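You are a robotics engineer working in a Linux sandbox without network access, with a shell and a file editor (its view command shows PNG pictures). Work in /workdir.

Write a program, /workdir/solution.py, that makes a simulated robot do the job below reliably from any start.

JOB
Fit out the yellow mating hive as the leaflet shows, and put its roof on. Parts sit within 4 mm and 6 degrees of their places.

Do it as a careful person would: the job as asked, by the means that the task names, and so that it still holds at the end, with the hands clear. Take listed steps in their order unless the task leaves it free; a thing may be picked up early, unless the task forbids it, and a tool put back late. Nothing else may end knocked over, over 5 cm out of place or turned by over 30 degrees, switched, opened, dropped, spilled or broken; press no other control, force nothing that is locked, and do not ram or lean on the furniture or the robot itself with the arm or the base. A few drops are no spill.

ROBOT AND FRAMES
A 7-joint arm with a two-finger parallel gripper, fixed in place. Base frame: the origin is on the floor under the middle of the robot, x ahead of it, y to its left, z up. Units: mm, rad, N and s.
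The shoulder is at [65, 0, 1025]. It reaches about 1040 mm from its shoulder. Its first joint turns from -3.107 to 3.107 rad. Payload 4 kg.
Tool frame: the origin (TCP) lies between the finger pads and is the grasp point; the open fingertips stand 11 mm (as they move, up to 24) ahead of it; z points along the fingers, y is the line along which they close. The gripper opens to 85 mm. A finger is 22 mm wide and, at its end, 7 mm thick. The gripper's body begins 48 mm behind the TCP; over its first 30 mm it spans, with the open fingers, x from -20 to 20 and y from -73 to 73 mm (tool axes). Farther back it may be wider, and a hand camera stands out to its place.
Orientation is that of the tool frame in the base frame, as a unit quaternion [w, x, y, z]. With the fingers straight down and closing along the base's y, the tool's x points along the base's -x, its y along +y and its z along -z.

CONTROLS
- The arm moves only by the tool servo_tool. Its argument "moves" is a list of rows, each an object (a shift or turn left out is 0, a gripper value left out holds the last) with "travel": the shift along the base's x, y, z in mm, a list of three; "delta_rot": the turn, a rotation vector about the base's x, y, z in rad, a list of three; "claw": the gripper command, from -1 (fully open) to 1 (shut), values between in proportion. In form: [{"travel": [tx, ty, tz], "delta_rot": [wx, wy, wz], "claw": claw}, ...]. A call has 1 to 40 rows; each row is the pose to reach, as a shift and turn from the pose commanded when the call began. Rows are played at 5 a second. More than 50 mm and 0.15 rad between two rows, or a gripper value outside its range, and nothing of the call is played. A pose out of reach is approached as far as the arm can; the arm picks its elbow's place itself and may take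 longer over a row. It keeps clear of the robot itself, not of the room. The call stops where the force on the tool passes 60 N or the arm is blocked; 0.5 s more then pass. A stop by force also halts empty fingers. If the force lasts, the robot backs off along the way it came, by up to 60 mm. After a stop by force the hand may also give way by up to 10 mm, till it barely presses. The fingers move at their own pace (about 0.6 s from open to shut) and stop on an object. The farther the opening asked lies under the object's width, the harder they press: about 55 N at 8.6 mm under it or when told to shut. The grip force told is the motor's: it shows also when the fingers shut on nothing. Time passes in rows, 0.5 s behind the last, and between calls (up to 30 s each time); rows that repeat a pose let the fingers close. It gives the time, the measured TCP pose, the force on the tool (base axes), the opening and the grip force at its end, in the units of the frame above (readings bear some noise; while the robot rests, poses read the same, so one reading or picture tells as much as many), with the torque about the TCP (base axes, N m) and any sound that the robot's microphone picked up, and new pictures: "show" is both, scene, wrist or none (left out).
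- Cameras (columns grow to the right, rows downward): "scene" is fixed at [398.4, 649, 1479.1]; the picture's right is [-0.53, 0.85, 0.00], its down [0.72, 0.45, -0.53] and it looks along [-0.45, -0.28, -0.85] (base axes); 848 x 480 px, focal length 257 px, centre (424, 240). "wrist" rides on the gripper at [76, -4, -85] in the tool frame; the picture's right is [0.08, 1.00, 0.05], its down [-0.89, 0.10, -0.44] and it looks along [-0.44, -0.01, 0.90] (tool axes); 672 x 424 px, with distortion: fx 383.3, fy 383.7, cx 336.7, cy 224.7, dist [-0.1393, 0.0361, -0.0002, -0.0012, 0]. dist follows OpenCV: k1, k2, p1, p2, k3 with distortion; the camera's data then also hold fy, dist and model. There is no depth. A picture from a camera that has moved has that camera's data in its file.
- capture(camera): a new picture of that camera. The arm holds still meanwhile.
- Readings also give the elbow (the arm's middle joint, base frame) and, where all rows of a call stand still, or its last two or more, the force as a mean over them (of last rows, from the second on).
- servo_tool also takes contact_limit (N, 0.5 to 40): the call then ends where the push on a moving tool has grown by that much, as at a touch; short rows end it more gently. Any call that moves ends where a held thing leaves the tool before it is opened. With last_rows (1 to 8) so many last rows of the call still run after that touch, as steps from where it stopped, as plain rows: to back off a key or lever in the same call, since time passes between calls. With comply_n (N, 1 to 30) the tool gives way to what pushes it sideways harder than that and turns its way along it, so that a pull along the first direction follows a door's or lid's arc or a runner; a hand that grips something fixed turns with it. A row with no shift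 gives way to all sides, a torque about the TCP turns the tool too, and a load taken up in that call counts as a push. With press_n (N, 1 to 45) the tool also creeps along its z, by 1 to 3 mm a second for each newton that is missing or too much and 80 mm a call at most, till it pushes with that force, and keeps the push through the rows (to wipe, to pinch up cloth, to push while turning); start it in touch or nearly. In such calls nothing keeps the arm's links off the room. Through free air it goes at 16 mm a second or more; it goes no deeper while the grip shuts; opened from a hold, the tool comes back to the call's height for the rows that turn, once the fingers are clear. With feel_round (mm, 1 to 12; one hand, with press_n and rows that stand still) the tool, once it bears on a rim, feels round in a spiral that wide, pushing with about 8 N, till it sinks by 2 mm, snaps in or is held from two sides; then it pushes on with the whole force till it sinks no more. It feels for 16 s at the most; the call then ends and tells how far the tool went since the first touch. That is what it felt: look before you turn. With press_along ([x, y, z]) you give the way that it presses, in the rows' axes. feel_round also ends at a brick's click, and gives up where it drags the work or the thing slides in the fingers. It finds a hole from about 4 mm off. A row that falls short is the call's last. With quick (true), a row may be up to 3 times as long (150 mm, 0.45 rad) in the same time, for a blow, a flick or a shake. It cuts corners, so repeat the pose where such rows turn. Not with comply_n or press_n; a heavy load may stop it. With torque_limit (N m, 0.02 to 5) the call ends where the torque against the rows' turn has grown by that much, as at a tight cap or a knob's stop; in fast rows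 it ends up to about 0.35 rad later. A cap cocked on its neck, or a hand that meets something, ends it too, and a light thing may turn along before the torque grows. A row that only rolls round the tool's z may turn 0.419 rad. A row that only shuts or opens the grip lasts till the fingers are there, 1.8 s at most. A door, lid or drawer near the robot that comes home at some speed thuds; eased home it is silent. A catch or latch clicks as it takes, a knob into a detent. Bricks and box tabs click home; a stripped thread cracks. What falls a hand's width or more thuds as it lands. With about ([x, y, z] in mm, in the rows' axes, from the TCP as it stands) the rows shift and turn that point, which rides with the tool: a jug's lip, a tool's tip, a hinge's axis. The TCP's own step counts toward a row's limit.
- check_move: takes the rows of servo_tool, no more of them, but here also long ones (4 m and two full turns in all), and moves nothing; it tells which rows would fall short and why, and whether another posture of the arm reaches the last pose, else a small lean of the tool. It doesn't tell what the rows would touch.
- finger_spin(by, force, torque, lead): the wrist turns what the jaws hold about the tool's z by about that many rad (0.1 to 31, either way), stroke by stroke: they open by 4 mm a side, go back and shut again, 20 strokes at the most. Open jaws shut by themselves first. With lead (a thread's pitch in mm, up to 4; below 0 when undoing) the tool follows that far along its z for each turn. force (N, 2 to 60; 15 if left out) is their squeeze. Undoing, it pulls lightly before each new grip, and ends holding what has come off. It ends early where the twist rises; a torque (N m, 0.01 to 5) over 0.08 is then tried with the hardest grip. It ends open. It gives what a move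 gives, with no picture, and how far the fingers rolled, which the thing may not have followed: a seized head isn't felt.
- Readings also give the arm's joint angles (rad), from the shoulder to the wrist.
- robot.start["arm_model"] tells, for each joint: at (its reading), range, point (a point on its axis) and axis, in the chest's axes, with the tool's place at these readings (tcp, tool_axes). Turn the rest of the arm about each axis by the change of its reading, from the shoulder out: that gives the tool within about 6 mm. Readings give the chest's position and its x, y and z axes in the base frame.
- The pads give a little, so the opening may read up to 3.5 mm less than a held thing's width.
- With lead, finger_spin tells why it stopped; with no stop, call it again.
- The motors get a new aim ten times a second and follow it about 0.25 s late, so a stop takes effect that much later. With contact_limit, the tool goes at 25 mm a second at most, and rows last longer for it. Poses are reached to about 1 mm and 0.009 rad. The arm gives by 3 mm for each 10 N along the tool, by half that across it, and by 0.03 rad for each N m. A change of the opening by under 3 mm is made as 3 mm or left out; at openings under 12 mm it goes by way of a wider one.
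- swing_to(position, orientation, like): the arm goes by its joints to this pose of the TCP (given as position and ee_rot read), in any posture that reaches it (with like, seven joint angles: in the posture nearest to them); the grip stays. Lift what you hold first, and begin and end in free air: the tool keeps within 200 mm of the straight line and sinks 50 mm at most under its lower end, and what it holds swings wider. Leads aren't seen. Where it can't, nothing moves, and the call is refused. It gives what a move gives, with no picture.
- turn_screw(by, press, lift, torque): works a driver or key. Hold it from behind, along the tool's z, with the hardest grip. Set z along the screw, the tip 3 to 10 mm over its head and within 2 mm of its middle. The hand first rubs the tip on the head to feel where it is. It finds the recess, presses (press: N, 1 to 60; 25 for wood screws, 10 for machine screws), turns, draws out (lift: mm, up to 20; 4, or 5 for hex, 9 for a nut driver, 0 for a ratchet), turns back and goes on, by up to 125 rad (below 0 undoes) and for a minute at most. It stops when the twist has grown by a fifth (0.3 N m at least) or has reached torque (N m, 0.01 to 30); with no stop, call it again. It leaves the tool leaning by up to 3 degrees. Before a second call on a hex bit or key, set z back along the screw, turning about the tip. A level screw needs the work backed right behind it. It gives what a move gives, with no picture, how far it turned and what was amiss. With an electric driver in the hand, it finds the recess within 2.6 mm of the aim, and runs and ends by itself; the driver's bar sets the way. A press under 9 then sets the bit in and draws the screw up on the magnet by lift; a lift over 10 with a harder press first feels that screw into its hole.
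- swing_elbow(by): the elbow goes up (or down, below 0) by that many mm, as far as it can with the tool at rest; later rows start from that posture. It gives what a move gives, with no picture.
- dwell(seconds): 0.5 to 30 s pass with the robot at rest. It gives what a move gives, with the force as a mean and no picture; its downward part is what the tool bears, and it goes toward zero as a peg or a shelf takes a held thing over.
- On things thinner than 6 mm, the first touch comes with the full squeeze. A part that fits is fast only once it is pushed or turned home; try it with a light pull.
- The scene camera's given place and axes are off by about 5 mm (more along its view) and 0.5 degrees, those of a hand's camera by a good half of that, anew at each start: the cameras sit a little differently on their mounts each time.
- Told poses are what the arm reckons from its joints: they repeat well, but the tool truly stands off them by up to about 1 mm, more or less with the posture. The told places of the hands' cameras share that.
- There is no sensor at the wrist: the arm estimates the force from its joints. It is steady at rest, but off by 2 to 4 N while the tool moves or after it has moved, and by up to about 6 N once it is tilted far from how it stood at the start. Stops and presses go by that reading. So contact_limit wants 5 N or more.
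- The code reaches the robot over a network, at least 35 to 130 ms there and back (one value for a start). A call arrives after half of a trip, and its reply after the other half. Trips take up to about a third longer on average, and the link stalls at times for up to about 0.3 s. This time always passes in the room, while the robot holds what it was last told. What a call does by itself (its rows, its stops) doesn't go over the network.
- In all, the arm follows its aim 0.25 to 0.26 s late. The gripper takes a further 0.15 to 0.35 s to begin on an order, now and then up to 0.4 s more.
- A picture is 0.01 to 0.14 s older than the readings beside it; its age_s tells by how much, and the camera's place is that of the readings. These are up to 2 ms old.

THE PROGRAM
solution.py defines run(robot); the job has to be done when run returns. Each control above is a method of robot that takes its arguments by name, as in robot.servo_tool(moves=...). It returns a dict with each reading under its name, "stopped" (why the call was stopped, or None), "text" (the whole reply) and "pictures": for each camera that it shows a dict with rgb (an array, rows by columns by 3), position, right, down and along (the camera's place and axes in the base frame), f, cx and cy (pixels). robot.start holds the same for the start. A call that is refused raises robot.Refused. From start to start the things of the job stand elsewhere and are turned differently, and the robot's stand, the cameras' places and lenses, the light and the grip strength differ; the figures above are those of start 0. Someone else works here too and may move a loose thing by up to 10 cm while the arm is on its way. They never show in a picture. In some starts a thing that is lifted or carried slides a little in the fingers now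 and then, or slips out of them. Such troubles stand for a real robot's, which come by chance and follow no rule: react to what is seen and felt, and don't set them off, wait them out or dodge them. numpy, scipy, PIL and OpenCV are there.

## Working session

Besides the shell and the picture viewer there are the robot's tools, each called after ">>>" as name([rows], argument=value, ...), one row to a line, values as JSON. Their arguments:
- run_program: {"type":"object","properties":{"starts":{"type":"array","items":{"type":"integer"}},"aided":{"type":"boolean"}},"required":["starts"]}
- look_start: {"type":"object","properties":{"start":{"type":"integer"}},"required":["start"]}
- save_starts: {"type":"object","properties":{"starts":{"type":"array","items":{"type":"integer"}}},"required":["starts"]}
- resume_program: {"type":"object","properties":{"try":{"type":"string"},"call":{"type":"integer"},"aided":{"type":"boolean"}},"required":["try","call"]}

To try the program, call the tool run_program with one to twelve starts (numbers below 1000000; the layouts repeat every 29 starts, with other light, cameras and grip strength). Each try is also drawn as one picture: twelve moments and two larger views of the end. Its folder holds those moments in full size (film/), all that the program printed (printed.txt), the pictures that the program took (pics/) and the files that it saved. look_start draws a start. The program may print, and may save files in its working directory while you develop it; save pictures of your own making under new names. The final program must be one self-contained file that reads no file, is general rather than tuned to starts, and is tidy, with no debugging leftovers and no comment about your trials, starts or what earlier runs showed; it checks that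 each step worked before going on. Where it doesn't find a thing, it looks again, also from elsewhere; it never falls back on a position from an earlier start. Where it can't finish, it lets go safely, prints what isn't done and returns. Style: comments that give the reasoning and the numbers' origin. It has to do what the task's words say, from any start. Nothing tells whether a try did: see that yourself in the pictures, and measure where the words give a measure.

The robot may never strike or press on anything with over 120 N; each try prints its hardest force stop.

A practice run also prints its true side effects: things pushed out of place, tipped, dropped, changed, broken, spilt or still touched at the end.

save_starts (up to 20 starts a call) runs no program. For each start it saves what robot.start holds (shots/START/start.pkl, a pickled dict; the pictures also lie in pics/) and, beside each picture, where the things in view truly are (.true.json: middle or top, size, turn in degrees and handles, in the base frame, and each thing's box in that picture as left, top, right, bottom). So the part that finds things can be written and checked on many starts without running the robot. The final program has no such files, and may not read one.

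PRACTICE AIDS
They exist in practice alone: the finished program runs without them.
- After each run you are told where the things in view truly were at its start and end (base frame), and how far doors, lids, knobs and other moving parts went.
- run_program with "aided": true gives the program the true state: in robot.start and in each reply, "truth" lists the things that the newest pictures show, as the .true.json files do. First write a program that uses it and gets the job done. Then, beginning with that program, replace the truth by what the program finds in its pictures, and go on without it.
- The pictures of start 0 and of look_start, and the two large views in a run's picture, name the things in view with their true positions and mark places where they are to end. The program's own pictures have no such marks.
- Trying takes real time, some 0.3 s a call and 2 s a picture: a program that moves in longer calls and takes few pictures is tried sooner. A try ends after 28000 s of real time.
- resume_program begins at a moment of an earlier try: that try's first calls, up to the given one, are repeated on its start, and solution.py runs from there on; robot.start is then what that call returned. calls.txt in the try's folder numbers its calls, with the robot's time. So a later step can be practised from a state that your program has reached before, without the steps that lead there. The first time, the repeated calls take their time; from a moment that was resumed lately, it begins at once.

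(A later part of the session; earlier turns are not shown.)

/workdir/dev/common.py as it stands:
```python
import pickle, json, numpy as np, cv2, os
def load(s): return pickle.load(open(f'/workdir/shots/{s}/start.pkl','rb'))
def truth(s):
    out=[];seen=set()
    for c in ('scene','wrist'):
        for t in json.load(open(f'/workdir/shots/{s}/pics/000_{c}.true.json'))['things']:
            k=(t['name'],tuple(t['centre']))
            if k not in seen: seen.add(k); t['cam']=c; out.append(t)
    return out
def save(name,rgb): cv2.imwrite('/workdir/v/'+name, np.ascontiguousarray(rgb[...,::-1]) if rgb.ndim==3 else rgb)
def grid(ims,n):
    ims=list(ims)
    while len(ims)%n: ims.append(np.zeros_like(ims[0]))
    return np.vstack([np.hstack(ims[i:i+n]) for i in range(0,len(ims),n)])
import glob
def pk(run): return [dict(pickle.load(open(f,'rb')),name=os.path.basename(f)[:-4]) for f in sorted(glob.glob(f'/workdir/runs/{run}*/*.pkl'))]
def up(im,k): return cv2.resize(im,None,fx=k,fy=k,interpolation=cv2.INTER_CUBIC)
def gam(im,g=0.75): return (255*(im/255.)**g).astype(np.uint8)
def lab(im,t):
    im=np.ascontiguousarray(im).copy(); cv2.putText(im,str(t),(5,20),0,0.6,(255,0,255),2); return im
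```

```bash
cd /workdir && cat src/f_plan.py
```

```text
# --------------------------------------------------------------------------------- planning

BACK_OFF = 45       # the fingers come in and draw back along their axis by this much
HOVER = 25          # the air under a part where its free travel begins and ends

# Where a part is taken from above: the closing axis, the width and top of what is gripped, how
# far down the fingers may reach, and the places along it.
HANDLES = {'excluder': (X, 3, 97, 26, (0, -15, 15, -30, 30)), 'feeder': (Y, 12, 91.7, 22, (0,)),
           'frame': (X, 22, 88, 11, (0, -15, 15, -30, 30)), 'crown board': (Y, 18, 18.8, 12.3, (0, -20, 20)),
           'roof': (Y, 22, 52.5, 15.8, (0, -20, 20))}

# A grip: the tool's pose in the part's frame, the width held, what speaks against it, and whether
# the pads lie flat on the part. One that is not firm only serves to lay the part down elsewhere.
Grip = namedtuple('Grip', 'T width cost firm')
# Where a part goes: the thing that takes it (or none) and its pose in that thing's frame (or the
# base's); the length of the way in; the height under which it is past every edge that could catch
# it; its play along its x and y; and the height from which it has to sink in by itself.
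Seat = namedtuple('Seat', 'holder T depth home play drop', defaults=(0, 6, (0, 0), 0))


def grips_of(kind, size):
    def both_ways(axis, width, tip, lean, cost, skew=(0, 0, 0)):
        ahead = turn(lean * axis)[:3, :3] @ -Z
        place = tip - tip_ahead(size * width) * ahead
        return [Grip(turn(skew, tip) @ pose(place, np.column_stack([np.cross(s * axis, ahead), s * axis, ahead])),
                     size * width, cost + 100 * np.linalg.norm(skew), not any(skew)) for s in SIDES]

    grips = []
    if kind == 'slide':
        # By the knob, with the pads 1.5 mm off the plate: only this grip clears the hive.
        for lean in np.radians((-22, -15, -10, -5, 0, 10, 20, 30, 40, 50, 60, 75, 90, 110, 130)):
            off = 1.5 * size + 1.5 + PAD * abs(np.cos(lean)) + 19 * max(-lean, 0)
            grips += both_ways(X, 16, size * (76 - 7 * np.cos(lean)) * Z - off * Y, lean,
                               max(10 * (lean - 0.2), 60 * (0.2 - lean)))
        # By its edges from behind, when it lies on the knob; in a far or tight spot also askew.
        # Tilted sideways, the higher finger has to come first, or the plate tips away under it.
        for lean in -np.radians(np.arange(15, 130, 10)):
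            ahead = turn(lean * X)[:3, :3] @ -Z
            for height in (70, 54, 38):
                grips += both_ways(X, 44, size * height * Z + (height / 10 + 1) * ahead, lean, (70 - height) / 2)
            for s in SIDES if lean < -1 else ():
                grips += both_ways(X, 51, size * (76 * Z + 9.7 * ahead) - 3 * s * X, lean, 20, 0.2 * s * Z)
                for height in (70, 60, 50):
                    grips += both_ways(X, 51, size * height * Z + 6 * ahead, lean, (70 - height) / 2, 0.25 * s * Y)
        return grips
    axis, width, top, depth, places = HANDLES[kind]
    for lean, place in itertools.product(np.radians(np.arange(-42, 43, 7)), places):
        sunk = size * depth - PAD * abs(np.sin(lean))
        tip = (size * top - sunk) * Z + (place + np.tan(lean) * sunk / 2) * np.cross(Z, axis)
        grips += both_ways(axis, width, tip, lean, 60 * abs(lean) + abs(place))
    return grips


def seat_pose(seat):
    return seat.holder.T @ seat.T if seat.holder else seat.T


class Planner:
    """Chooses grips, viewpoints and routes that are in reach and touch nothing."""

    def __init__(self, arm, scene, mount):
        self.arm, self.scene, self.mount = arm, scene, mount
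        self.held = self.grip = None      # the part in the fingers, and how they hold it

    def hand(self, T, opening, pads=True):
        return Thing('hand', hand_shape(round(opening, 1), tuple(self.mount[:3, 3]), pads), T)

    def room(self, body, part):
        """The least distance from a body to any thing other than the part."""
        return min(body.gap(thing) for thing in self.scene.things if thing is not part)

    def opening(self, part, T, width):
        """How wide the fingers can stand round a part, and the room that is left then."""
        for extra in (24, 16, 10, 6, 3.5):
            room = self.room(self.hand(T, width + extra), part)
            if room > extra / 4:
                break
        return width + extra, room + extra / 2

    def merit(self, part, seat, grip):
        """How well a grip suits a part in a seat and on its way out; -inf if not at all."""
        tool = moved(seat_pose(seat) @ grip.T, seat.drop * Z)
        poses = moved(tool, (seat.depth - seat.drop + HOVER) * Z), tool @ pose(-BACK_OFF * Z), tool
        slack = 40 if grip.firm or not seat.holder else -1
        for T in poses:
            slack = min(slack, self.arm.slack(T))
            if slack < 0:
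                return -np.inf
        body = min(self.room(self.hand(T, grip.width + 12, pads=False), part) for T in poses)
        # A skewed grip is the last resort, and may use up the margin that the hand's boxes have.
        if body < (1 if grip.firm else -5) or np.ptp([self.arm.joints(T) for T in poses], axis=0).max() > 1.4:
            return -np.inf
        fingers = min(self.opening(part, tool, grip.width)[1],
                      self.hand(tool, grip.width).heights.min() - self.scene.table)
        if fingers < 1:
            return -np.inf
        return 8 * np.sqrt(slack) + 3 * min(body, 12) + 4 * min(fingers, 10) - 30 * (1 + tool[2, 2]) - grip.cost

    def present_seat(self, part):
        """Where a part is now. It is out of there when it has 12 mm of air to everything."""
        others = [thing for thing in self.scene.things if thing is not part and thing.found]
        for depth in range(0, 130, 5):
            raised = part.at(moved(part.T, (depth + HOVER - 8) * Z))
            if all(raised.gap(other) > 12 for other in others):
                break
        return Seat(None, part.T, depth, 10, (1, 1))

    def choose(self, part, stages, spare):
        """The grip and the seat for a part's next move. The first of the stages lists the seats
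        in which it is to end. Where no one grip suits both ends of the way, it goes by a seat of
        the next stage, and so on, and is taken anew there. Grips in spare have failed before."""
        grips = grips_of(part.kind, self.scene.size)
        here = self.present_seat(part)
        taking = np.array([self.merit(part, here, grip) - 25 * sum(np.allclose(grip.T, T) for T in spare)
                           for grip in grips])
        onward = None      # for each grip, the best merit of the rest of the way
        for seats in filter(None, stages):
            merits = np.array([[self.merit(part, seat, grip) for grip in grips] for seat in seats])
            if onward is not None:
                merits += (merits + onward).max(1, keepdims=True)
            seat, grip = np.unravel_index((merits + taking).argmax(), merits.shape)
            if merits[seat, grip] + taking[grip] > -np.inf:
                return grips[grip], seats[seat]
            onward = merits.max(0)
        raise Trouble(f'no grip on the {part.kind} is in reach')

    def bodies(self, T):
        """The hand at a pose, with what it holds."""
        hand = self.hand(T, round(self.arm.opening))
        return [hand, self.held.at(T @ inverse(self.grip.T))] if self.held else [hand]

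    def headroom(self, T):
        """How far the hand and its load are above the tallest loose thing. Above that height the
        way stays free even if someone moves a thing."""
        tops = [thing.heights.max() for thing in self.scene.things if thing.kind in MODELS and thing is not self.held]
        return min(body.heights.min() for body in self.bodies(T)) - max([self.scene.table + RIM] + tops)

    def aloft(self, T):
        fixed = [thing for thing in self.scene.things if thing.kind not in MODELS]
        return self.headroom(T) > 8 and all(body.gap(thing) > 0 for body in self.bodies(T) for thing in fixed)

    def above(self, T, air=15):
        return self.arm.drawn_in(moved(T, max(air - self.headroom(T), 0) * Z))

    def route(self, goal):
        """Postures that lead to a pose aloft, if need be by a detour upward and inward."""
        arm = self.arm
        for rise, inward in ((0, 0), (40, 0), (80, 40), (130, 80), (190, 140)):
            detour = [self.above(moved(T, -inward * level(arm.bearing(T[:3, 3]))), 15 + rise) for T in (arm.T, goal)]
            stops = [arm.angles] + [arm.joints(T) for T in detour if rise and arm.slack(T) > -10] + [arm.joints(goal)]
            if all(self.aloft(arm.tool(q)) for a, b in zip(stops, stops[1:]) for q in np.linspace(a, b, 20)[1:]):
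                return stops[1:]
        raise Trouble('the arm has no free way there')

    def sighting(self, eye, direction, spin):
        """The tool's pose with the camera at eye. The direction shows a little above the
        picture's middle, clear of the fingers."""
        gaze = self.mount[:3, :3] @ unit(np.array([0, -0.13, 1]))
        T = turn(swing(-Z, direction)) @ turn(spin * Z) @ DOWNWARD @ turn(swing(gaze, Z))
        return moved(T, eye - T[:3, :3] @ self.mount[:3, 3])

    def viewpoint(self, thing, wanted):
        """A pose aloft that shows a thing, as nearly as may be from the wanted side (in its own
        axes, toward the camera)."""
        others = [other for other in self.scene.things if other is not thing]
        points = apply(thing.T, thing.shape.points[::7] + thing.shape.out[::7])
        wanted = thing.T[:3, :3] @ unit(wanted)
        rated = []
        for pitch, azimuth in itertools.product((0.15, 0.45, 0.75), np.arange(12) * np.pi / 6):
            side = np.cos(pitch) * Z + np.sin(pitch) * level(azimuth)
            # The camera is 110 mm behind the fingertips, and these stay above everything.
            distance = max(150 + thing.shape.radius, (self.scene.table + RIM + 150 - thing.middle[2]) / side[2])
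            eye = thing.middle + distance * side
            hidden = np.any([other.hides(eye, points) for other in others], axis=0).mean()
            for spin in np.arange(8) * np.pi / 4:
                T = self.sighting(eye, -side, spin)
                if self.arm.slack(T) > 0:
                    way = abs(self.arm.joints(T) - self.arm.angles).max()
                    rated.append((wanted @ side - 0.5 * hidden - 0.03 * way - 0.2 * T[2, 2], T))
        for _, T in sorted(rated, key=lambda pair: -pair[0]):
            if self.aloft(moved(T, -7 * Z)):
                return T
        raise Trouble(f'no viewpoint of the {thing.kind} is in reach')

    def lookouts(self, T, thing, view):
        """Poses on both sides of T from which a thing shows best past the part in the hand."""
        view, points = copy.copy(view), apply(thing.T, thing.shape.points[::5])

        def shown(T):
            view.T = T @ self.mount
            return view.sees(points, self.bodies(T)).mean()

        for s in SIDES:
            poses = [self.above(moved(T, (T[:3, :3] @ (x, s * y, 0)) * (1, 1, 0)), air)
                     for x, y, air in itertools.product((0, -70, 70), (140, 190, 240), (30, 90))]
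            poses = [T for T in poses if self.arm.slack(T) > -5 and self.aloft(T)]
            if poses:
                yield max(poses, key=shown)

    def clearings(self, part, itself):
        """Seats on the bare bench for a part, lying as it does now but turned any way."""
        places = [(a + b) / 2 for a, b in itertools.combinations_with_replacement(self.scene.bench, 2)]
        others = [thing for thing in self.scene.things if thing is not itself]
        if part.heights.min() > self.scene.table + 4:
            return []

        def laid_at(place, yaw=0):
            return moved(turn(yaw * Z, part.middle) @ part.T, (place - part.middle) * (1, 1, 0))

        def freedom(place):
            far = np.linalg.norm((place - self.arm.shoulder)[:2])     # the hand can lean most at mid reach
            return min([90] + [part.at(laid_at(place)).gap(other) for other in others]) - 0.2 * abs(far - 620)

        chosen = []
        for place in sorted(places, key=freedom, reverse=True):
            if len(chosen) < 5 and all(np.linalg.norm(place - other) > 90 for other in chosen):
                chosen.append(place)
        poses = [laid_at(place, yaw) for place in chosen for yaw in np.arange(12) * np.pi / 6]
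        return [Seat(None, T) for T in poses if all(part.at(T).gap(other) > 15 for other in others)]
```

```bash
cd /workdir && cat src/g_job.py dev/wrap.py dev/lg.sh dev/ed.py build.sh
```

```text
# -------------------------------------------------------------------------------------- job

# Survey pictures: bearing and distance of the camera from the shoulder, and its outward lean.
# Together they take in all that the arm can reach between its right and its mast.
SURVEY = ((1.57, 510, 0.25), (1.13, 420, 0.42), (0.61, 420, 0.42), (0.09, 420, 0.42), (-0.44, 420, 0.42))
KIT = ('roof', 'crown board', 'hive', 'frame', 'stand', 'feeder', 'excluder', 'block', 'slide')
ATTEMPTS = 6
TOUCH, BUMP = 6, 14     # N: the force reading wanders by 4 N, and by more on long or tilting moves
# Spreads of a held part in the tool's axes: the play of the fingers; how well it is known where
# they took it; and how far it may have slid and turned between them.
SETTLING, TAKING = (0.3, 1, 0.3, 0.012, 0.003, 0.012), (1.8, 0.1, 1.8, 0.001, 0.01, 0.001)
SLIDING = (7, 0.1, 7, 0.001, 0.12, 0.001)
# Offsets at which a part is tried in its seat, in units of its play.
FEELING = ((0, 0), (0, 0), (0, 1), (0, -1), (1, 0), (-1, 0), (1, 1), (-1, -1), (1, -1), (-1, 1), (0, 2), (0, -2),
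           (2, 0), (-2, 0))


class Job:
    def __init__(self, robot):
        self.robot, self.arm, self.scene = robot, Arm(robot), Scene()
        self.vantages = itertools.cycle(((0, 0), (0.1, 170), (0.3, 60), (0, 200)))
        self.view = View(robot.start['pictures']['wrist'], [], [])
        self.plan = Planner(self.arm, self.scene, inverse(self.arm.T) @ self.view.told)

    def picture(self):
        plan = self.plan
        view = self.view = View(self.robot.capture(camera='wrist')['pictures']['wrist'], [], self.scene.things)
        self.arm.T = view.told @ inverse(plan.mount)       # newer than the last reading
        view.T, view.hand = view.told @ self.scene.mount_error, plan.bodies(self.arm.T)[:1]
        if plan.held:
            plan.held.T = self.arm.T @ inverse(plan.grip.T)
        return view

    def rise(self):
        if self.plan.headroom(self.arm.aim) < 10:
            self.arm.move(self.plan.above(self.arm.aim), contact_limit=BUMP)

    def travel(self, T):
        self.rise()
        top = self.plan.above(T)
        for angles in self.plan.route(top):
            self.arm.swing(angles)
        if abs(top - T).max() > 1:
            self.arm.move(T, contact_limit=BUMP)

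    def picture_from(self, T):
        self.travel(T)
        return self.picture()

    def look_at(self, thing, side):
        return self.picture_from(self.plan.viewpoint(thing, side))

    def survey(self):
        """Pictures of the whole bench. Each survey is taken from other places than the last, as
        one thing may hide another."""
        shift, reach = next(self.vantages)
        views = []
        for bearing, far, lean in SURVEY:
            outward = level(bearing - shift)
            eye = self.arm.shoulder + (far + reach) * outward + (250 - reach / 2) * Z
            views.append(self.picture_from(self.plan.sighting(eye, (lean - reach / 900) * outward - Z, bearing - shift)))
        return views

    def measure(self):
        """Finds the bench and the things, and calibrates the camera on them."""
        scene, arm = self.scene, self.arm
        views = self.survey()
        scene.begin(views)
        for kind in KIT[1:]:
            scene.find([scene.make(kind, pose()) for _ in range(3 if kind == 'frame' else 1)], views)
            if kind in ('crown board', 'hive', 'slide'):
                scene.calibrate(views, (4, 3, 2))
        scene.find_leaflet(views)
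        scene.things.append(Thing('robot', ROBOT, pose(arm.shoulder)))
        # Only with the hand turned and tilted does an error of the mount differ from a shift of the things.
        hive = self.hive
        if not hive.found:
            raise Trouble('the hive was not found')
        for spin in (-1.6, 0, 1.6):
            T = standing(hive.middle, arm.bearing(hive.middle) + spin) @ DOWNWARD
            views.append(self.picture_from(self.plan.above(T, 80)))
            scene.align(views[-1])
        scene.calibrate(views, (5, 3, 2, 2))
        scene.bench = [thing.middle for thing in scene.things if thing.kind in MODELS and thing.found]
        if min(support(outlines([view], hive)) for view in views[-3:]) < 0.5:
            raise Trouble('the hive does not show at one place in all pictures')

    def take_stock(self):
        """Clears the hand, and finds anew all that is neither held nor fitted."""
        arm, plan, scene = self.arm, self.plan, self.scene
        if plan.held:
            arm.grip(0)
            plan.held.T = arm.T @ inverse(plan.grip.T)
            if arm.opening < plan.grip.width / 2:
                plan.held = None
        self.rise()
        if not plan.held:
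            arm.grip(WIDEST)
        views = self.survey()
        sought = [thing for thing in scene.things if thing.kind in KIT and thing is not plan.held and not thing.holder]
        for thing in sought:
            thing.found = False
        for kind in KIT:
            things = [thing for thing in sought if thing.kind == kind]
            if things:
                before = things[0].T
                scene.find(things, views)
                scene.carry_along(things[0], before)

    @property
    def hive(self):
        return self.scene.all('hive')[0]

    def seats(self, holder, place, depth, home, play, drop=0, yaws=(0, np.pi)):
        size = self.scene.size
        return [Seat(holder, standing(size * np.array(place), yaw), size * depth, size * home, play, drop)
                for yaw in yaws]

    def take(self, part, grip, views):
        """Grips a part and lifts it clear."""
        arm, plan = self.arm, self.plan
        opening = plan.opening(part, part.T @ grip.T, grip.width)[0]
        arm.grip(opening)
        self.scene.refit(part, views + [self.picture_from(part.T @ grip.T @ pose(-BACK_OFF * Z))])
        goal, self.origin = part.T @ grip.T, plan.present_seat(part)
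        arm.move(goal @ pose(-0.7 * BACK_OFF * Z), contact_limit=BUMP)
        arm.line(goal, 3, contact_limit=TOUCH)
        short = np.linalg.norm(difference(arm.T, goal)[0])
        if short < 3:
            arm.grip(0)
        # The pads give by up to 3.5 mm, and a skewed part turns square to them.
        if short >= 3 or not (-4.5 if grip.firm else -11) < arm.opening - grip.width < 2:
            felt = f'stopped {short:.0f} mm short of' if short >= 3 else f'shut to {arm.opening} mm on'
            self.withdraw(opening)
            raise Trouble(f'the fingers {felt} the {part.kind}')
        # The pads have centred and squared the part; its other three freedoms stay as they were.
        shift, rotation = difference(pose(), inverse(goal) @ arm.T)
        self.taken = grip.T @ moved(pose(), shift * (1, 0, 1), rotation * Y)
        plan.held, plan.grip = part, grip._replace(T=self.taken)
        arm.move(moved(arm.aim, (self.origin.depth + HOVER) * Z), contact_limit=25)

    def check_hold(self, view):
        """Measures how the part sits in the fingers. If it slides at all, it is mostly straight
        down. Where the picture tells nothing, the last measure stands."""
        plan, tool = self.plan, self.arm.T
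        T = tool @ inverse(self.taken)
        trials = [(moved(T, -sink * Z), (SETTLING, TAKING, SETTLING), 0.045 * np.sqrt(sink))
                  for sink in (0, 3, 5, 7, 10, 13)]
        trials += [(start, (SETTLING, SLIDING, SETTLING), 0.25) for start in (plan.held.T, moved(T, -7 * Z))]
        best_fit(plan.held, [view], trials, tool @ pose(12 * Z))
        if support(outlines([view], plan.held)) > SURE:
            plan.grip = plan.grip._replace(T=inverse(plan.held.T) @ tool)

    def put(self, seat):
        """Lowers the held part into a seat until it bears there, and lets go. Where it is caught
        on the way, it is lifted a little, looked at again and tried a little to one side."""
        arm, plan, part = self.arm, self.plan, self.plan.held
        wide = part.kind in ('crown board', 'roof')       # these hide the hive below them

        def over(height, offset=(0, 0)):
            return moved(seat_pose(seat) @ pose((*offset, 0)) @ plan.grip.T, height * Z)

        def look():
            if seat.holder:
                self.check_hold(self.picture())
                if not wide:
                    self.scene.refit(seat.holder, [self.view])

        if wide and seat.holder:
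            self.scene.refit(seat.holder, [self.picture_from(T) for T in plan.lookouts(over(0), seat.holder, self.view)])
        aside = (0, -4 if part.kind == 'slide' and seat.holder is self.hive else 0)    # off the wall
        self.travel(plan.above(over(seat.depth + HOVER, aside)))
        look()
        height = seat.depth
        arm.move(over(height + 8, aside), contact_limit=BUMP)
        for offset in np.array(FEELING) * seat.play:
            look()
            if arm.line(over(height + 4, offset), 2, contact_limit=TOUCH):
                arm.line(over(-8, offset), 2, contact_limit=TOUCH)
            height = arm.T[2, 3] - over(0)[2, 3]
            if height < seat.home:
                part.T = seat_pose(seat)
                return self.withdraw(min(plan.opening(part, arm.T, plan.grip.width)[0], arm.opening + 11))
            arm.move(moved(arm.aim, 7 * Z), 3)
        raise Trouble(f'the {part.kind} stops {height:.0f} mm above its place')

    def withdraw(self, opening):
        """Opens the fingers as far as given, and takes them out along their axis."""
        self.plan.held = None
        self.arm.grip(opening)
        self.arm.line(self.arm.aim @ pose(-BACK_OFF * Z), contact_limit=BUMP)
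        self.rise()
        self.arm.grip(WIDEST)

    def put_back(self):
        """Sets the held part down where it came from, or else on the bare bench."""
        plan = self.plan
        seats = [seat for seat in plan.clearings(plan.held.at(seat_pose(self.origin)), plan.held)
                 if plan.merit(plan.held, seat, plan.grip) > -np.inf]
        for seat in [self.origin] + seats[:2]:
            with contextlib.suppress(Trouble):
                if plan.held:
                    self.put(seat)

    def inspect(self, part):
        """Looks at a part from two sides, and at the hive if the part is on it."""
        up = part.T[2, :3]
        front = -Y * up[2] ** 2 * (part.kind == 'slide')      # the hive's wall may be behind it
        views = [self.look_at(part, 1.3 * (up + front) + s * X) for s in SIDES]
        if part.gap(self.hive) < 2:
            self.scene.refit(self.hive, views)
        self.scene.refit(part, views)
        return views

    def install(self, kind, seats, slots=()):
        """Gets a part into one of its seats, and ends only when it has been seen there."""
        def off(part):
            """The larger of the distance and the angle to the seat, as a share of the 4 mm and 6 degrees allowed."""
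            middle = pose(part.shape.middle)
            errors = [np.linalg.norm(difference(seat_pose(seat) @ middle, part.T @ middle), axis=1) for seat in seats]
            return (errors / np.array([4, np.radians(6)])).max(1).min() if part.found else np.inf

        plan, tried, troubled, puts = self.plan, [], False, 0
        for _ in range(ATTEMPTS):
            try:
                if troubled:
                    self.take_stock()
                if not plan.held:
                    part = min((thing for thing in self.scene.all(kind) if not thing.holder), key=off)
                    for thing in (part, self.hive):
                        if not thing.found:
                            raise Trouble(f'the {thing.kind} was not found')
                    views = self.inspect(part)
                    if off(part) < 0.9:
                        part.holder = self.hive
                        return
                    grip, seat = plan.choose(part, [seats, slots] + 2 * [plan.clearings(part, part)], tried)
                    tried.append(grip.T)
                    puts = 0
                    self.take(part, grip, views)
                puts += 1
                if puts == 1 or puts == 2 and self.arm.slack(seat_pose(seat) @ plan.grip.T) > 0:
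                    self.put(seat)
                else:
                    self.put_back()
                troubled = False
            except Trouble as trouble:
                print(f'Looking again, as {trouble}.')
                troubled = True
        raise Trouble(f'the {kind} could not be brought to its place')

    def work(self):
        try:
            self.measure()
        except Trouble:
            self.measure()
        hive, block = self.hive, self.scene.all('block')[0]
        self.install('excluder', self.seats(hive, (GROOVE, 0, FLOOR), RIM - FLOOR, 22, (1, 1.5)))
        self.install('feeder', self.seats(hive, (68, 0, FLOOR), RIM - FLOOR, 15, (2, 2)))
        for x in NOTCHES:
            self.install('frame', self.seats(hive, (x, 0, NOTCH - 78), RIM - NOTCH + 78, 8.3, (1, 1), drop=7))
        slots = [seat for y, yaw in ((SHORT_SLOT, 0), (5, np.pi / 2), (42, np.pi / 2), (80, np.pi / 2))
                 for seat in self.seats(block, (0, y, SLOT_FLOOR), SLOT_TOP - SLOT_FLOOR, 13, (1, 0.5), 6, (yaw, yaw + np.pi))]
        self.install('slide', self.seats(hive, (ENTRANCE, -WALL - GUIDE_GAP / 2, FLOOR), GUIDE_TOP - FLOOR, 18, (1.5, 0.8), 8, [0]),
                     slots)
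        self.install('crown board', self.seats(hive, (0, 0, LEDGE), RIM - LEDGE, 3, (1.5, 1.5)))
        self.install('roof', self.seats(hive, (0, 0, 100), 16, 8, (1.5, 1.5)))


def run(robot):
    job = Job(robot)
    try:
        job.work()
    except Trouble as trouble:
        print(f'Not done: {trouble}')


# ---- development wrapper
import pickle, time, traceback, sys
np.set_printoptions(suppress=True, precision=1, linewidth=220, sign=' ')
_log = None; _n = [0]; _job = [None]; _truth = [None]
def L(*a): print(*a, file=_log, flush=True)
def D(A, B):
    s, r = difference(pose(), inverse(A) @ B); return '[%.1f %.1f %.1f | %.1f %.1f %.1f]' % (*s, *np.degrees(r))
NAMES={'hive':'hive body','roof':'hive roof','crown board':'crown board','frame':'wax frame','stand':'frame stand','feeder':'fondant feeder','excluder':'queen excluder','block':'slotted block','slide':'entrance slide','leaflet':'mating hive leaflet'}
def _err(t):
    Ls = [o for o in _truth[0] or [] if o['name'] == NAMES.get(t.kind)]
    if not Ls: return ''
    m = t.middle; o = min(Ls, key=lambda o: np.linalg.norm(o['centre'] - m)); per = 360 if t.kind in ('hive', 'block', 'leaflet') else 180
    return 'ERR %.1f,%.1f,%.1f/%.1f tilt %s' % (*(m - o['centre']), (np.degrees(yaw_of(t.T)) - o['yaw'] + per / 2) % per - per / 2, o.get('tilt'))
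class _Proxy:
    def __init__(s, r): s._r = r; s.start = r.start; s.Refused = r.Refused
    def __getattr__(s, k):
        f = getattr(s._r, k)
        def g(**kw):
            r = f(**kw); _n[0] += 1
            if k == 'capture': _truth[0] = r.get('truth')
            return r
        return g
def _patch(cls, name):
    def deco(f):
        old = getattr(cls, name); setattr(cls, name, lambda self, *a, **k: f(old, self, *a, **k))
    return deco
@_patch(Arm, 'arrived')
def _(old, s, T):
    sh, ro = difference(T, s.T); snd = [l for l in s.reply['text'].split('\n') if l.split(':')[0] not in ('time','position','ee_rot','force','wrist_torque','grip_width','gripper_force','joint angles','elbow','chest position','chest axes','truth','mean force','stops so far',"joints allow a turn about the tool's z of")]
    L('   #%d t%.0f' % (_n[0], s.reply['time']), sys._getframe(2).f_code.co_name, s.T[:3, 3].round(), 'e', sh, ro * 1000, 'F', s.reply['force'], 'w', s.opening, *[x.replace('the force on the tool changed by as much as was asked','TOUCH').split("; the commanded")[0][:200] for x in snd]); return old(s, T)
@_patch(View, '__init__')
def _(old, s, p, *a):
    old(s, p, *a); s.n = _n[0]; s.meta = {k: v for k, v in p.items() if k != 'rgb'}
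_bf = best_fit; _fits = []
def best_fit(thing, views, trials, frame):
    T0 = thing.T; _bf(thing, views, trials, frame); M = pose(thing.shape.middle); r = ['%.2f(%.0f)' % (shows(l.view, thing), l.weight.sum()) for l in outlines(views, thing)]
    L('  fit%d' % len(_fits), thing.kind, sys._getframe(1).f_code.co_name[0] + '.' + sys._getframe(2).f_code.co_name, [v.n for v in views], *r, D(T0 @ M, thing.T @ M), _err(thing))
    S = _job[0].scene
    _fits.append(dict(kind=thing.kind, T0=T0, T=thing.T, trials=trials, frame=frame, size=S.size, table=S.table, r=r, others=[(t.kind, t.T) for t in S.things if t is not thing and t.kind in MODELS], views=[(v.n, v.meta, v.T, [(h.shape.lo, h.shape.hi, h.T) for h in v.hand]) for v in views], truth=_truth[0]))
def _trace(cls, name):
    @_patch(cls, name)
    def _(old, s, *a, **k):
        L(name.upper(), *[x.kind for x in a if isinstance(x, Thing)], *[x for x in a if isinstance(x, str)], 'cpu %.0f' % time.process_time())
        return old(s, *a, **k)
for _k in ('take', 'put', 'withdraw', 'take_stock', 'put_back', 'install'):
    if hasattr(Job, _k): _trace(Job, _k)
@_patch(Trouble, '__init__')
def _(old, s, *a): old(s, *a); L('TROUBLE', *a)
@_patch(Job, '__init__')
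def _(old, s, r): _job[0] = s; old(s, r)
@_patch(Job, 'measure')
def _(old, s, *a):
    r = old(s, *a); S = s.scene
    L('MEASURED table %.1f size %.4f (%.1f) mount' % (S.table, S.size, S.size * 224), D(pose(), S.mount_error), *['\n   %s %s %.0f %s' % (t.kind, t.middle, np.degrees(yaw_of(t.T)), _err(t)) for t in S.things]); return r
@_patch(Planner, 'choose')
def _(old, s, part, *a):
    g, seat = old(s, part, *a)
    L('  choose %.0f+%.0f' % (s.merit(part, s.present_seat(part), g), s.merit(part, seat, g)), g.T[:3, 3], 'lean %.0f w %.0f' % (np.degrees(np.arccos(-g.T[2, 2])), g.width), g.firm, seat.holder and seat.holder.kind)
    return g, seat
@_patch(Scene, 'find')
def _(old, s, things, views):
    T = [t.middle for t in things]; r = old(s, things, views)
    L('  find', things[0].kind, r, *['%.2f %s%s' % (support(outlines(views, t)), t.middle, ' moved %.0f' % min(np.linalg.norm(t.middle - m) for m in T) if T[0][2] > 300 else '') for t in things]); return r
@_patch(Job, 'check_hold')
def _(old, s, v):
    G = s.plan.grip.T; old(s, v); L('  hold', D(G, s.plan.grip.T), 'total', D(s.taken, s.plan.grip.T))
@_patch(Arm, 'line')
def _(old, s, T, pace=20, **k):
    r = old(s, T, pace, **k); f = sys._getframe(2)
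    if f.f_code.co_name == 'put' and (not r or T[2, 3] < f.f_locals['over'](-2)[2, 3]): L('  height %.1f' % (s.T[2, 3] - f.f_locals['over'](0)[2, 3]), f.f_locals['offset'])
    return r
@_patch(Job, 'inspect')
def _(old, s, part):
    r = old(s, part)
    if part.gap(s.hive) < 2: L('  seen', part.kind, D(s.hive.T, part.T), '/k', apply(inverse(s.hive.T), part.T[:3, 3]) / s.scene.size)
    return r
_run = run
def run(robot):
    global _log
    _log = open('log.txt', 'w'); t0 = time.time()
    pickle.dump(robot.start, open('start.pickle', 'wb'))
    try: _run(_Proxy(robot))
    except Exception: L(traceback.format_exc()); print('CRASH')
    L('END real %.0f cpu %.0f calls %d' % (time.time() - t0, time.process_time(), _n[0]))
    pickle.dump(_fits, open('fits.pickle', 'wb'))
#!/bin/sh
# short summary of runs: lg.sh 016
for d in /workdir/runs/$1_*; do echo "== $(basename $d)"; python3 - $d <<'P'
import sys,re
out=[]
for l in open(sys.argv[1]+'/log.txt'):
    l=l.strip()
    if l.startswith('fit'): last=re.sub(r' \[[^]]*\]| tilt.*','',l)
    if l.startswith('INSTALL'): out.append('|'+l.split()[1][:5])
    elif l.startswith('choose') and 'lean' in l: out.append('>%s(%s,%s)'%(l.split()[-1][:1],l.split()[1],l.split('lean')[1].split()[0]))
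    elif l.startswith('height'): out.append('t'+l.split()[1])
    elif 'TOUCH' in l: pass
    elif l.startswith('TROUBLE'): out.append('!!'+(last if 'not show' in l else l[8:60])+'!!')
    elif l.startswith('#') and not re.search(r'w [\d.]+$',l): out.append('<'+l.split(' w ')[1][:90]+'>')
    elif l.startswith('hold'):
        v=[float(x) for x in re.findall(r'-?[\d.]+',l)][:6]
        if max(map(abs,v[:3]))>1.8 or max(map(abs,v[3:]))>1.5: out.append('hold'+l.split(']')[0][4:]+']')
    elif l.startswith('find') and ('False' in l or re.search(r'moved \d\d',l)): out.append(re.sub(r' \[[^]]*\]','',l))
    elif l.startswith('END') or 'Error' in l: out.append(l)
print(*out)
P
done
def sub(f,a,b):
    f='/workdir/'+f; s=open(f).read(); assert s.count(a)==1,(f,a,s.count(a)); open(f,'w').write(s.replace(a,b))
def between(f,a,b,new):
    f='/workdir/'+f; s=open(f).read(); assert s.count(a)==1,(f,a,s.count(a)); i=s.index(a); j=s.index(b,i) if b else len(s); open(f,'w').write(s[:i]+new+s[j:])
#!/bin/sh
cd /workdir
if [ "$1" = clean ]; then cat src/*.py > solution.py; else cat src/*.py dev/wrap.py $1 > solution.py; fi
python -c "import ast;ast.parse(open('/workdir/solution.py').read())"
```

```bash
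cd /workdir && dev/lg.sh 018; cat dev/lib.py dev/show.py
```

```text
== 018_start0
<85.3 stopped in row 2: the arm was blocked (arm near the robot's body)> !!stopped in row 2: the arm was blocked (arm near the !! find slide False 0.01 |exclu >h(85+77,28) t0.7 |feede >h(127+120,0) t0.5 |frame >h(127+93,0) t5.8 |frame >h(127+118,0) t0.3 |frame >h(127+107,0) t0.1 |slide !!the slide was not found!! >N(126+126,75) t-0.0 >b(89+107,15) hold [0.4 -0.4 -2.4 | 0.2 0.1 -0.0] t-1.5 >h(63+80,10) t-1.0 |crown >h(114+127,0) t-0.6 |roof >h(127+127,0) !!fit65 hive r.put 0.26(206) 0.80(173) ERR -0.5,0.4,0.0/0.4!! find hive False 0.27 moved 0 find stand False 0.24 moved 0 find block False 0.24 moved 0 !!fit66 hive r.put 0.26(209) 0.79(173) ERR -0.2,0.5,0.2/0.3!! find hive False 0.21 moved 0 find stand False 0.13 moved 0 find block False 0.05 moved 0 t0.2 !!the hive was not found!! >h(127+127,0) t16.8 t16.6 t14.6 t2.8 END real 837 cpu 102 calls 416
== 018_start10
|exclu >h(105+119,7) t-0.4 |feede >h(127+120,0) t0.5 |frame >h(127+93,0) t4.1 |frame >h(127+107,0) t-1.1 |frame >h(127+108,0) t-0.7 |slide >b(121+81,75) !!fit43 block r.look ERR -0.5,-0.0,1.0/-0.7!! find crown board False 0.27 moved 0 !!fit45 block r.look ERR 0.5,-0.4,1.0/-0.4!! find stand False 0.32 moved 0 t-0.2 >b(86+109,65) !!fit49 block r.look ERR 0.2,0.2,1.0/-0.3!! !!fit51 block r.look ERR 0.7,-0.2,1.0/-0.5!! t0.1 !!the slide could not be brought to its place!! END real 641 cpu 86 calls 280
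== 018_start11
|exclu >h(127+127,0) t0.7 |feede >h(101+110,7) t0.3 |frame >h(127+92,0) t5.2 |frame >h(127+118,0) t0.4 |frame >h(127+109,0) t0.1 |slide !!fit40 slide r.inspect 0.23(70) 0.28(81) ERR -1.5,-0.1,-1.3/-0.9!! find slide False 0.25 moved 0 !!the slide was not found!! find slide False 0.35 moved 0 !!the slide was not found!! !!fit41 slide r.inspect 0.24(70) 0.18(82) ERR 0.1,-0.8,1.4/-0.1!! !!fit42 slide r.inspect 0.20(70) 0.28(81) ERR -1.6,-0.2,-0.9/-0.5!! find slide False 0.31 moved 0 !!the slide was not found!! !!the slide could not be brought to its place!! END real 605 cpu 112 calls 231
== 018_start12
|exclu >h(119+119,7) t0.4 |feede >h(127+82,0) hold [0.1 -0.0 -5.9 | -0.0 -0.2 0.0] t0.2 |frame >h(119+85,7) t4.2 |frame >h(119+111,7) hold [-2.1 -0.0 0.1 | 0.0 0.3 -0.0] t14.9 hold [2.1 0.0 -0.1 | -0.0 -0.3 0.0] t-0.8 |frame >h(119+103,7) hold [-1.9 -0.0 -0.3 | 0.0 -0.0 -0.0] t14.2 t-1.1 |slide >b(115+105,65) t-0.1 >h(104+54,10) !!stopped in row 3: the force on the tool changed by a!! !!stopped in row 3: the force on the tool changed by a!! t30.9 t30.9 t10.3 t10.1 t10.3 t10.0 >h(98+55,15) t30.6 t0.9 |crown >h(111+117,0) t-0.1 |roof >h(111+98,14) t1.8 !!fit78 hive r.inspect 0.55(11) ERR -0.0,0.8,0.6/1.0!! find roof True 0.44 moved 371 find hive False 0.18 moved 0 !!the hive was not found!! find roof False 0.16 moved 0 find hive False 0.30 moved 0 !!the roof was not found!! find roof True 0.42 moved 53 find hive False 0.20 moved 0 !!the hive was not found!! find roof True 0.42 moved 12 find hive False 0.16 moved 0 !!the hive was not found!! !!the roof could not be brought to its place!! END real 854 cpu 115 calls 414
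== 018_start2
find block False 0.14 |exclu !!fit0 excluder r.inspect 0.29(119) 0.70(112) ERR 2.1,-2.3,-0.5/0.2!! find excluder True 0.41 moved 11 find block True 0.61 moved 728 >h(100+103,21) hold [2.5 -0.2 -4.4 | -0.3 -0.0 -0.2] t93.5 hold [-2.0 0.1 4.6 | -0.0 -0.0 0.0] t98.5 t5.5 |feede >h(127+123,0) !!fit14 feeder r.take 0.61(254) 0.74(244) 0.03(273) ERR -62.9,-18.4,-1.8/-1.9!! find feeder True 0.57 moved 69 >h(123+123,0) t1.1 |frame >h(127+92,0) t6.8 |frame >h(127+102,0) t1.1 !!fit38 frame r.inspect 0.33(192) 0.56(146) ERR 3.2,-1.2,-0.3/-0.4!! find frame False 0.49 moved 2 0.31 moved 0 >h(127+102,0) t86.3 t86.3 t86.4 t86.3 t86.1 t86.3 t86.5 t86.4 t86.2 t86.3 t86.3 t86.3 t86.1 t86.4 !!the frame stops 86 mm above its place!! find frame False 0.10 moved 0 <0.0 heard: thud, thud stopped: the held thing left the tool> !!the part has slipped out of the fingers!! <0.0 heard: thud> find frame False 0.00 moved 0 0.09 moved 0 !!the frame was not found!! find frame False 0.43 moved 196 0.05 moved 0 |frame !!the frame was not found!! find frame False 0.05 moved 0 !!the frame was not found!! find frame False 0.10 moved 0 !!the frame was not found!! find frame False 0.09 moved 0 !!the frame was not found!! find frame False 0.05 moved 0 !!the frame was not found!! find frame False 0.05 moved 0 !!the frame was not found!! !!the frame could not be brought to its place!! END real 945 cpu 215 calls 375
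== 018_start3
|exclu >h(127+127,0) t5.4 |feede >h(114+114,7) !!fit9 feeder r.take 0.66(269) 0.76(266) 0.06(282) ERR -58.0,11.9,-0.5/0.2!! find feeder True 0.65 moved 81 >h(72+77,21) hold [1.0 -0.4 -2.9 | 0.0 -0.3 0.1] t0.5 |frame >h(127+94,0) t5.4 |frame >h(127+105,0) t0.1 |frame >h(127+101,0) t-1.1 |slide >b(109+97,55) hold [3.3 -0.2 -3.3 | 0.0 7.9 -0.0] t20.2 hold [-0.3 -0.0 0.2 | -0.0 1.6 0.0] t20.2 t19.4 t19.0 hold [-0.4 -0.0 1.5 | 0.1 -12.9 -0.1] t23.9 t23.6 hold [2.6 0.1 -3.1 | -0.0 0.0 0.0] t19.6 hold [0.0 -0.1 -0.5 | -0.0 2.9 0.0] t-2.5 >h(125+125,10) t32.0 t31.7 t-2.1 |crown >h(112+127,0) t0.7 |roof >h(111+111,14) hold [0.9 -0.5 -6.8 | -0.0 -0.1 0.2] t1.8 !!fit86 hive r.inspect ERR -0.6,0.3,0.0/-0.4!! find roof True 0.40 moved 299 find hive False 0.15 moved 0 find stand True 0.35 moved 229 find block False 0.67 moved 0 !!the hive was not found!! find roof True 0.45 moved 511 find hive False 0.26 moved 0 find stand True 0.69 moved 229 !!the hive was not found!! find roof False 0.33 moved 0 find hive False 0.24 moved 0 !!the roof was not found!! find roof False 0.30 moved 0 find hive False 0.26 moved 0 !!the roof was not found!! !!the roof could not be brought to its place!! END real 829 cpu 114 calls 402
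== 018_start4
|exclu >h(105+111,14) t-2.2 |feede >h(127+119,0) t0.8 |frame >h(127+92,0) t4.7 |frame >h(127+105,0) t-0.1 |frame >h(127+106,0) t-1.7 |slide >b(97+112,35) t21.6 t21.2 t1.0 >h(102+112,0) t1.0 |crown >h(112+127,0) hold [0.0 -0.6 -9.7 | 0.2 0.1 -0.0] t-0.8 |roof >h(119+119,7) hold [1.0 -0.5 -5.4 | -0.3 -0.1 -0.2] t2.9 !!fit70 hive r.inspect ERR 0.7,0.6,0.7/0.2!! find roof False 0.36 moved 0 !!the roof was not found!! find roof False 0.40 moved 0 !!the roof was not found!! find roof True 0.41 moved 267 find hive False 0.19 moved 0 !!the hive was not found!! find roof False 0.29 moved 0 find hive False 0.28 moved 0 !!the roof was not found!! !!the roof could not be brought to its place!! END real 708 cpu 97 calls 346
== 018_start5
|exclu >h(111+104,14) t0.4 |feede >h(111+98,14) t0.4 |frame >h(127+94,0) t4.8 |frame >h(127+107,0) t0.1 |frame >h(119+92,7) t-0.3 >h(84+92,7) t3.4 |slide >N(28+90,85) t-0.1 >b(103+117,45) hold [4.9 -0.3 -5.0 | 0.0 -0.0 -0.1] t-4.1 >h(99+125,10) t-3.4 !!fit62 slide r.inspect 0.31(30) 0.46(32) ERR -1.4,0.3,-1.4/0.1!! |crown >h(115+122,0) !!fit67 hive r.put 0.19(360) 0.64(259) ERR -0.4,-1.0,-0.6/0.4!! find roof False 0.32 moved 0 find hive False 0.21 moved 0 find stand False 0.21 moved 0 find block True 0.30 moved 858 !!fit68 hive r.put 0.20(359) 0.66(262) ERR -0.2,-1.3,-0.9/0.2!! find roof False 0.27 moved 0 find hive False 0.35 moved 0 find stand False 0.29 moved 0 t0.2 !!the hive was not found!! find block True 0.75 moved 858 >h(115+121,0) !!fit71 hive r.put 0.20(361) 0.65(261) ERR -0.4,-1.0,-0.9/0.5!! find roof False 0.22 moved 0 find hive False 0.30 moved 0 find stand False 0.24 moved 0 find block False 0.19 moved 0 !!fit72 hive r.put 0.19(363) 0.64(265) ERR -0.3,-1.4,-0.7/0.4!! !!the crown board could not be brought to its place!! END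 real 924 cpu 141 calls 392
== 018_start6
|exclu >h(81+94,28) t-0.2 |feede >h(111+91,14) t0.6 |frame >h(127+93,0) t5.2 |frame >h(127+111,0) t-0.2 |frame >h(119+101,7) t-0.4 |slide >N(34+54,85) t0.2 >b(109+114,55) t-0.3 >h(67+76,10) t-2.3 |crown >h(110+119,0) t0.4 |roof >h(127+114,0) t1.7 END real 712 cpu 82 calls 324
== 018_start7
|exclu >h(127+127,0) t0.6 |feede >h(127+119,0) hold [-0.1 0.4 -2.3 | 0.0 0.1 0.0] t1.0 |frame >h(127+93,0) t4.4 |frame >h(127+107,0) t-0.5 |frame >h(127+110,0) t-2.6 |slide >b(116+75,75) !!fit41 slide r.take 0.44(66) 0.44(74) 0.25(93) ERR 0.1,0.5,0.6/0.5!! >b(83+109,65) !!fit43 slide r.take 0.42(72) 0.33(81) 0.24(90) ERR 0.3,0.3,1.0/0.7!! find slide False 0.22 moved 0 !!the slide was not found!! find slide False 0.40 moved 0 !!the slide was not found!! !!fit44 slide r.inspect 0.44(71) 0.30(82) ERR 0.4,0.3,0.6/0.6!! find slide False 0.36 moved 0 !!the slide was not found!! !!the slide could not be brought to its place!! END real 621 cpu 116 calls 250
== 018_start8
|exclu >h(60+62,28) t-0.3 |feede >h(122+119,0) t0.4 |frame >h(127+92,0) t3.4 |frame >h(127+117,0) t-0.3 |frame >h(124+107,0) t-0.4 >h(90+109,7) hold [-2.6 -0.2 0.6 | 0.0 0.1 -0.1] hold [2.8 -0.0 -0.4 | 0.0 -0.1 -0.0] t1.6 |slide !!no grip on the slide is in reach!! !!no grip on the slide is in reach!! !!no grip on the slide is in reach!! !!no grip on the slide is in reach!! !!no grip on the slide is in reach!! !!no grip on the slide is in reach!! !!the slide could not be brought to its place!! END real 991 cpu 305 calls 286
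== 018_start9
|exclu >h(119+119,7) t0.1 >h(127+127,0) t0.5 |feede >h(127+119,0) t0.3 |frame >h(110+41,14) t3.1 |frame >h(127+90,0) t-1.1 |frame >h(127+106,0) t-0.6 |slide >N(67+91,125) t-0.0 >b(116+109,65) hold [3.5 -0.2 -5.2 | 0.0 1.8 -0.0] t-6.1 >h(121+125,10) hold [-1.5 -0.2 1.0 | 0.1 2.4 0.0] t0.7 |crown >h(111+127,0) t-0.0 |roof >h(78+103,21) t2.1 !!fit75 hive r.inspect ERR 0.3,-0.4,1.3/-0.2!! find roof False 0.46 moved 0 !!the roof was not found!! find roof False 0.50 moved 0 !!the roof was not found!! find roof False 0.45 moved 0 !!the roof was not found!! find roof False 0.45 moved 0 !!the roof was not found!! !!the roof could not be brought to its place!! END real 850 cpu 113 calls 395
import glob as _g
from common import *
for _f in sorted(_g.glob('/workdir/src/*.py')): exec(compile(open(_f).read(),_f,'exec'))
np.set_printoptions(suppress=True,precision=2,linewidth=220)
def tool_of(p): return pose(p['tcp'],Rotation.from_quat(np.roll(p['q'],-1)).as_matrix())
def view_of(p,things=()):
    T=tool_of(p); lens=apply(inverse(T),p['position']) if 'scene' not in p['name'] else np.array([80,0,-83.])
    v=View(p,[Thing('hand',hand_shape(p['grip'],tuple(lens)),T)],things); v.rgb=p['rgb']; v.name=p['name']; return v
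def truth_of(P):
    out={}
    for p in P:
        for t in p['truth'] or []:
            L=out.setdefault(t['name'],[])
            if all(np.linalg.norm(np.subtract(t['centre'],o['centre']))>8 for o in L): L.append(t)
    return out
def overlay(v,things,k=1.0,col=(0,255,255)):
    im=up(gam(v.rgb),k)
    for t in things:
        for l in outlines([v],t):
            w,o=l.match(2)
            for q,ww,oo in zip(l.pixels,w/l.weight,o): cv2.circle(im,tuple(np.round(((q+.5)*k-.5)*16).astype(int).tolist()),14,col if ww*np.exp(-.5*oo*oo)>.35 else (255,0,255),-1,cv2.LINE_AA,4)
    return im
RUNS=['012_start%d'%s for s in range(29,39)]+['011_start%d'%s for s in (10,15,18)]

NAMES={'hive':'hive body','roof':'hive roof','crown board':'crown board','frame':'wax frame','stand':'frame stand','feeder':'fondant feeder','excluder':'queen excluder','block':'slotted block','slide':'entrance slide','leaflet':'mating hive leaflet'}
def err(t,T):
    L=T.get(NAMES[t.kind])
    if not L: return '?'
    m=t.middle; o=min(L,key=lambda o:np.linalg.norm(o['centre']-m)); per=360 if t.kind in ('hive','block','leaflet') else 180
    return '%.0f,%.0f,%.0f/%.0f'%(*(m-o['centre']),(np.degrees(yaw_of(t.T))-o['yaw']+per/2)%per-per/2)
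def crop(v,t,k=5,h=56,things=None,out=400,at=None):
    im=overlay(v,things or [t],k); c=((v.project(t.middle if at is None else at)+.5)*k).astype(int); c=np.clip(c,0,im.shape[1::-1]); im=cv2.copyMakeBorder(im,*[h*k]*4,0)
    return cv2.resize(im[c[1]:c[1]+2*h*k,c[0]:c[0]+2*h*k],(out,out),interpolation=cv2.INTER_AREA)
class FakeRobot:
    def __init__(s,start): s.start=start
def true_scene(s):
    L={}
    for q in (s,s+29):
        if q<40:
            for t in truth(q):
                if q==s or t['name'] not in L or L[t['name']][0]['q']==q: t['q']=q; L.setdefault(t['name'],[]).append(t)
    h=L['hive body'][0]; S=Scene(); S.table=h['foot_top_z'][0]; S.size=k=h['size'][0]/224
    def add(kind,t,rest=pose()):
        th=S.make(kind,standing((0,0,S.table),np.radians(t['yaw']))@pose(rest[:3,3]*k,rest[:3,:3])); th.T=moved(th.T,(t['centre']-th.middle)*[1,1,0]); S.things.append(th); return th
    for kind in ('hive','roof','crown board','feeder'): add(kind,L[NAMES[kind]][0])
    F=[add('frame',t,pose((0,0,21))) for t in L['wax frame']]
    S.things.append(S.make('stand',standing((*np.mean([f.middle[:2] for f in F],0),S.table),yaw_of(F[0].T))))
    e=add('excluder',L['queen excluder'][0],pose((0,0,6))); S.things.append(S.make('block',S.within(e,(0,-42.5,-6))))
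    t=L['entrance slide'][0]; add('slide',t,RESTS['slide'][t['tilt']>85][0])
    if 'mating hive leaflet' in L:
        t=L['mating hive leaflet'][0]
        S.things.append(Thing('leaflet',Shape([(span(245), (0.72 * z - 35, 190), (z, z + 29)) for z in range(0, 290, 29)]),standing((*t['centre'][:2],S.table),np.radians(t['yaw']))@pose((0,30-t['size'][1]/2,0))))
    st=load(s); a=Arm(FakeRobot(st)); w=st['pictures']['wrist']
    return S,Planner(a,S,inverse(a.T)@pose(w['position'],square(np.column_stack([w['right'],w['down'],w['along']]))))
def run_dir(r): return _g.glob(f'/workdir/runs/{r.split("_")[0].zfill(3)}_start{r.split("_")[1]}')[0]
def pic(r,n):
    d=run_dir(r); f=sorted(_g.glob(d+'/pics/*_wrist.png'),key=lambda p:int(os.path.basename(p).split('_')[0]))[1+captures(r).index(n)][:-4]
    m=json.load(open(f+'.json')); m['rgb']=cv2.imread(f+'.png')[...,::-1]; return m
def load_fit(r,i):
    f=pickle.load(open(run_dir(r)+'/fits.pickle','rb'))[i]; S=Scene(); S.size=f['size']; S.table=f['table']
    S.things+=[S.make(*o) for o in f['others']]; t=S.make(f['kind'],f['T']); S.things.append(t); V=[]
    for n,meta,T,hands in f['views']:
        p=dict(meta,rgb=pic(r,n)['rgb']); v=View(p,[Thing('hand',Shape([list(zip(a,b)) for a,b in zip(lo,hi)]),H) for lo,hi,H in hands],S.things); v.T=T; v.rgb=p['rgb']; V.append(v)
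    return f,S,t,V
def D(A,B):
    s,r=difference(pose(),inverse(A)@B); return '[%.1f %.1f %.1f | %.1f %.1f %.1f]'%(*s,*np.degrees(r))
def captures(r): return [int(l.split()[0]) for l in open(run_dir(r)+'/calls.txt') if 'capture' in l]
def first_views(r,things,count=5):
    f=run_dir(r)+'/start.pickle'; st=pickle.load(open(f,'rb')) if os.path.exists(f) else load(int(r.split('_')[1])); a=Arm(FakeRobot(st)); mount=inverse(a.T)@View(st['pictures']['wrist'],[],[]).told; V=[]
    for n in captures(r)[:count]:
        p=pic(r,n); v=View(p,[],things); v.hand=[Thing('hand',hand_shape(85,tuple(mount[:3,3])),v.told@inverse(mount))]; v.rgb=p['rgb']; V.append(v)
    return V
# show.py run_start fit[:zoom] ...   raw | before | after
from lib import *
import sys
rows=[]
for a in sys.argv[2:]:
    i,*z=a.split(':'); f,S,t,V=load_fit(sys.argv[1],int(i)); v=V[int(z[1]) if len(z)>1 else -1]; m=t.middle
    if z and z[0]:
        h=int(z[0]); k=max(1,round(250/h)); c=lambda L: crop(v,t,k,h,L,500,m)
    else: c=lambda L: overlay(v,L,1.0)
    after=c([t]); raw=c([t.at(pose((0,0,9999)))]); t.T=f['T0']; before=c([t])
    rows+=[lab(raw,a),before,after] if z and z[0] else [lab(raw,a),after]
save('a.png',grid(rows,3 if z and z[0] else 2))
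```

```bash
cd /workdir/dev && export OMP_NUM_THREADS=1 && python show.py 18_0 65::0 && cp ../v/a.png ../v/a1.png && python show.py 18_5 67::0 && python -c "
import cv2,numpy as np
cv2.imwrite('../v/a.png',np.vstack([cv2.imread('../v/a1.png'),cv2.imread('../v/a.png')]))"
```

```text
(no output)
```

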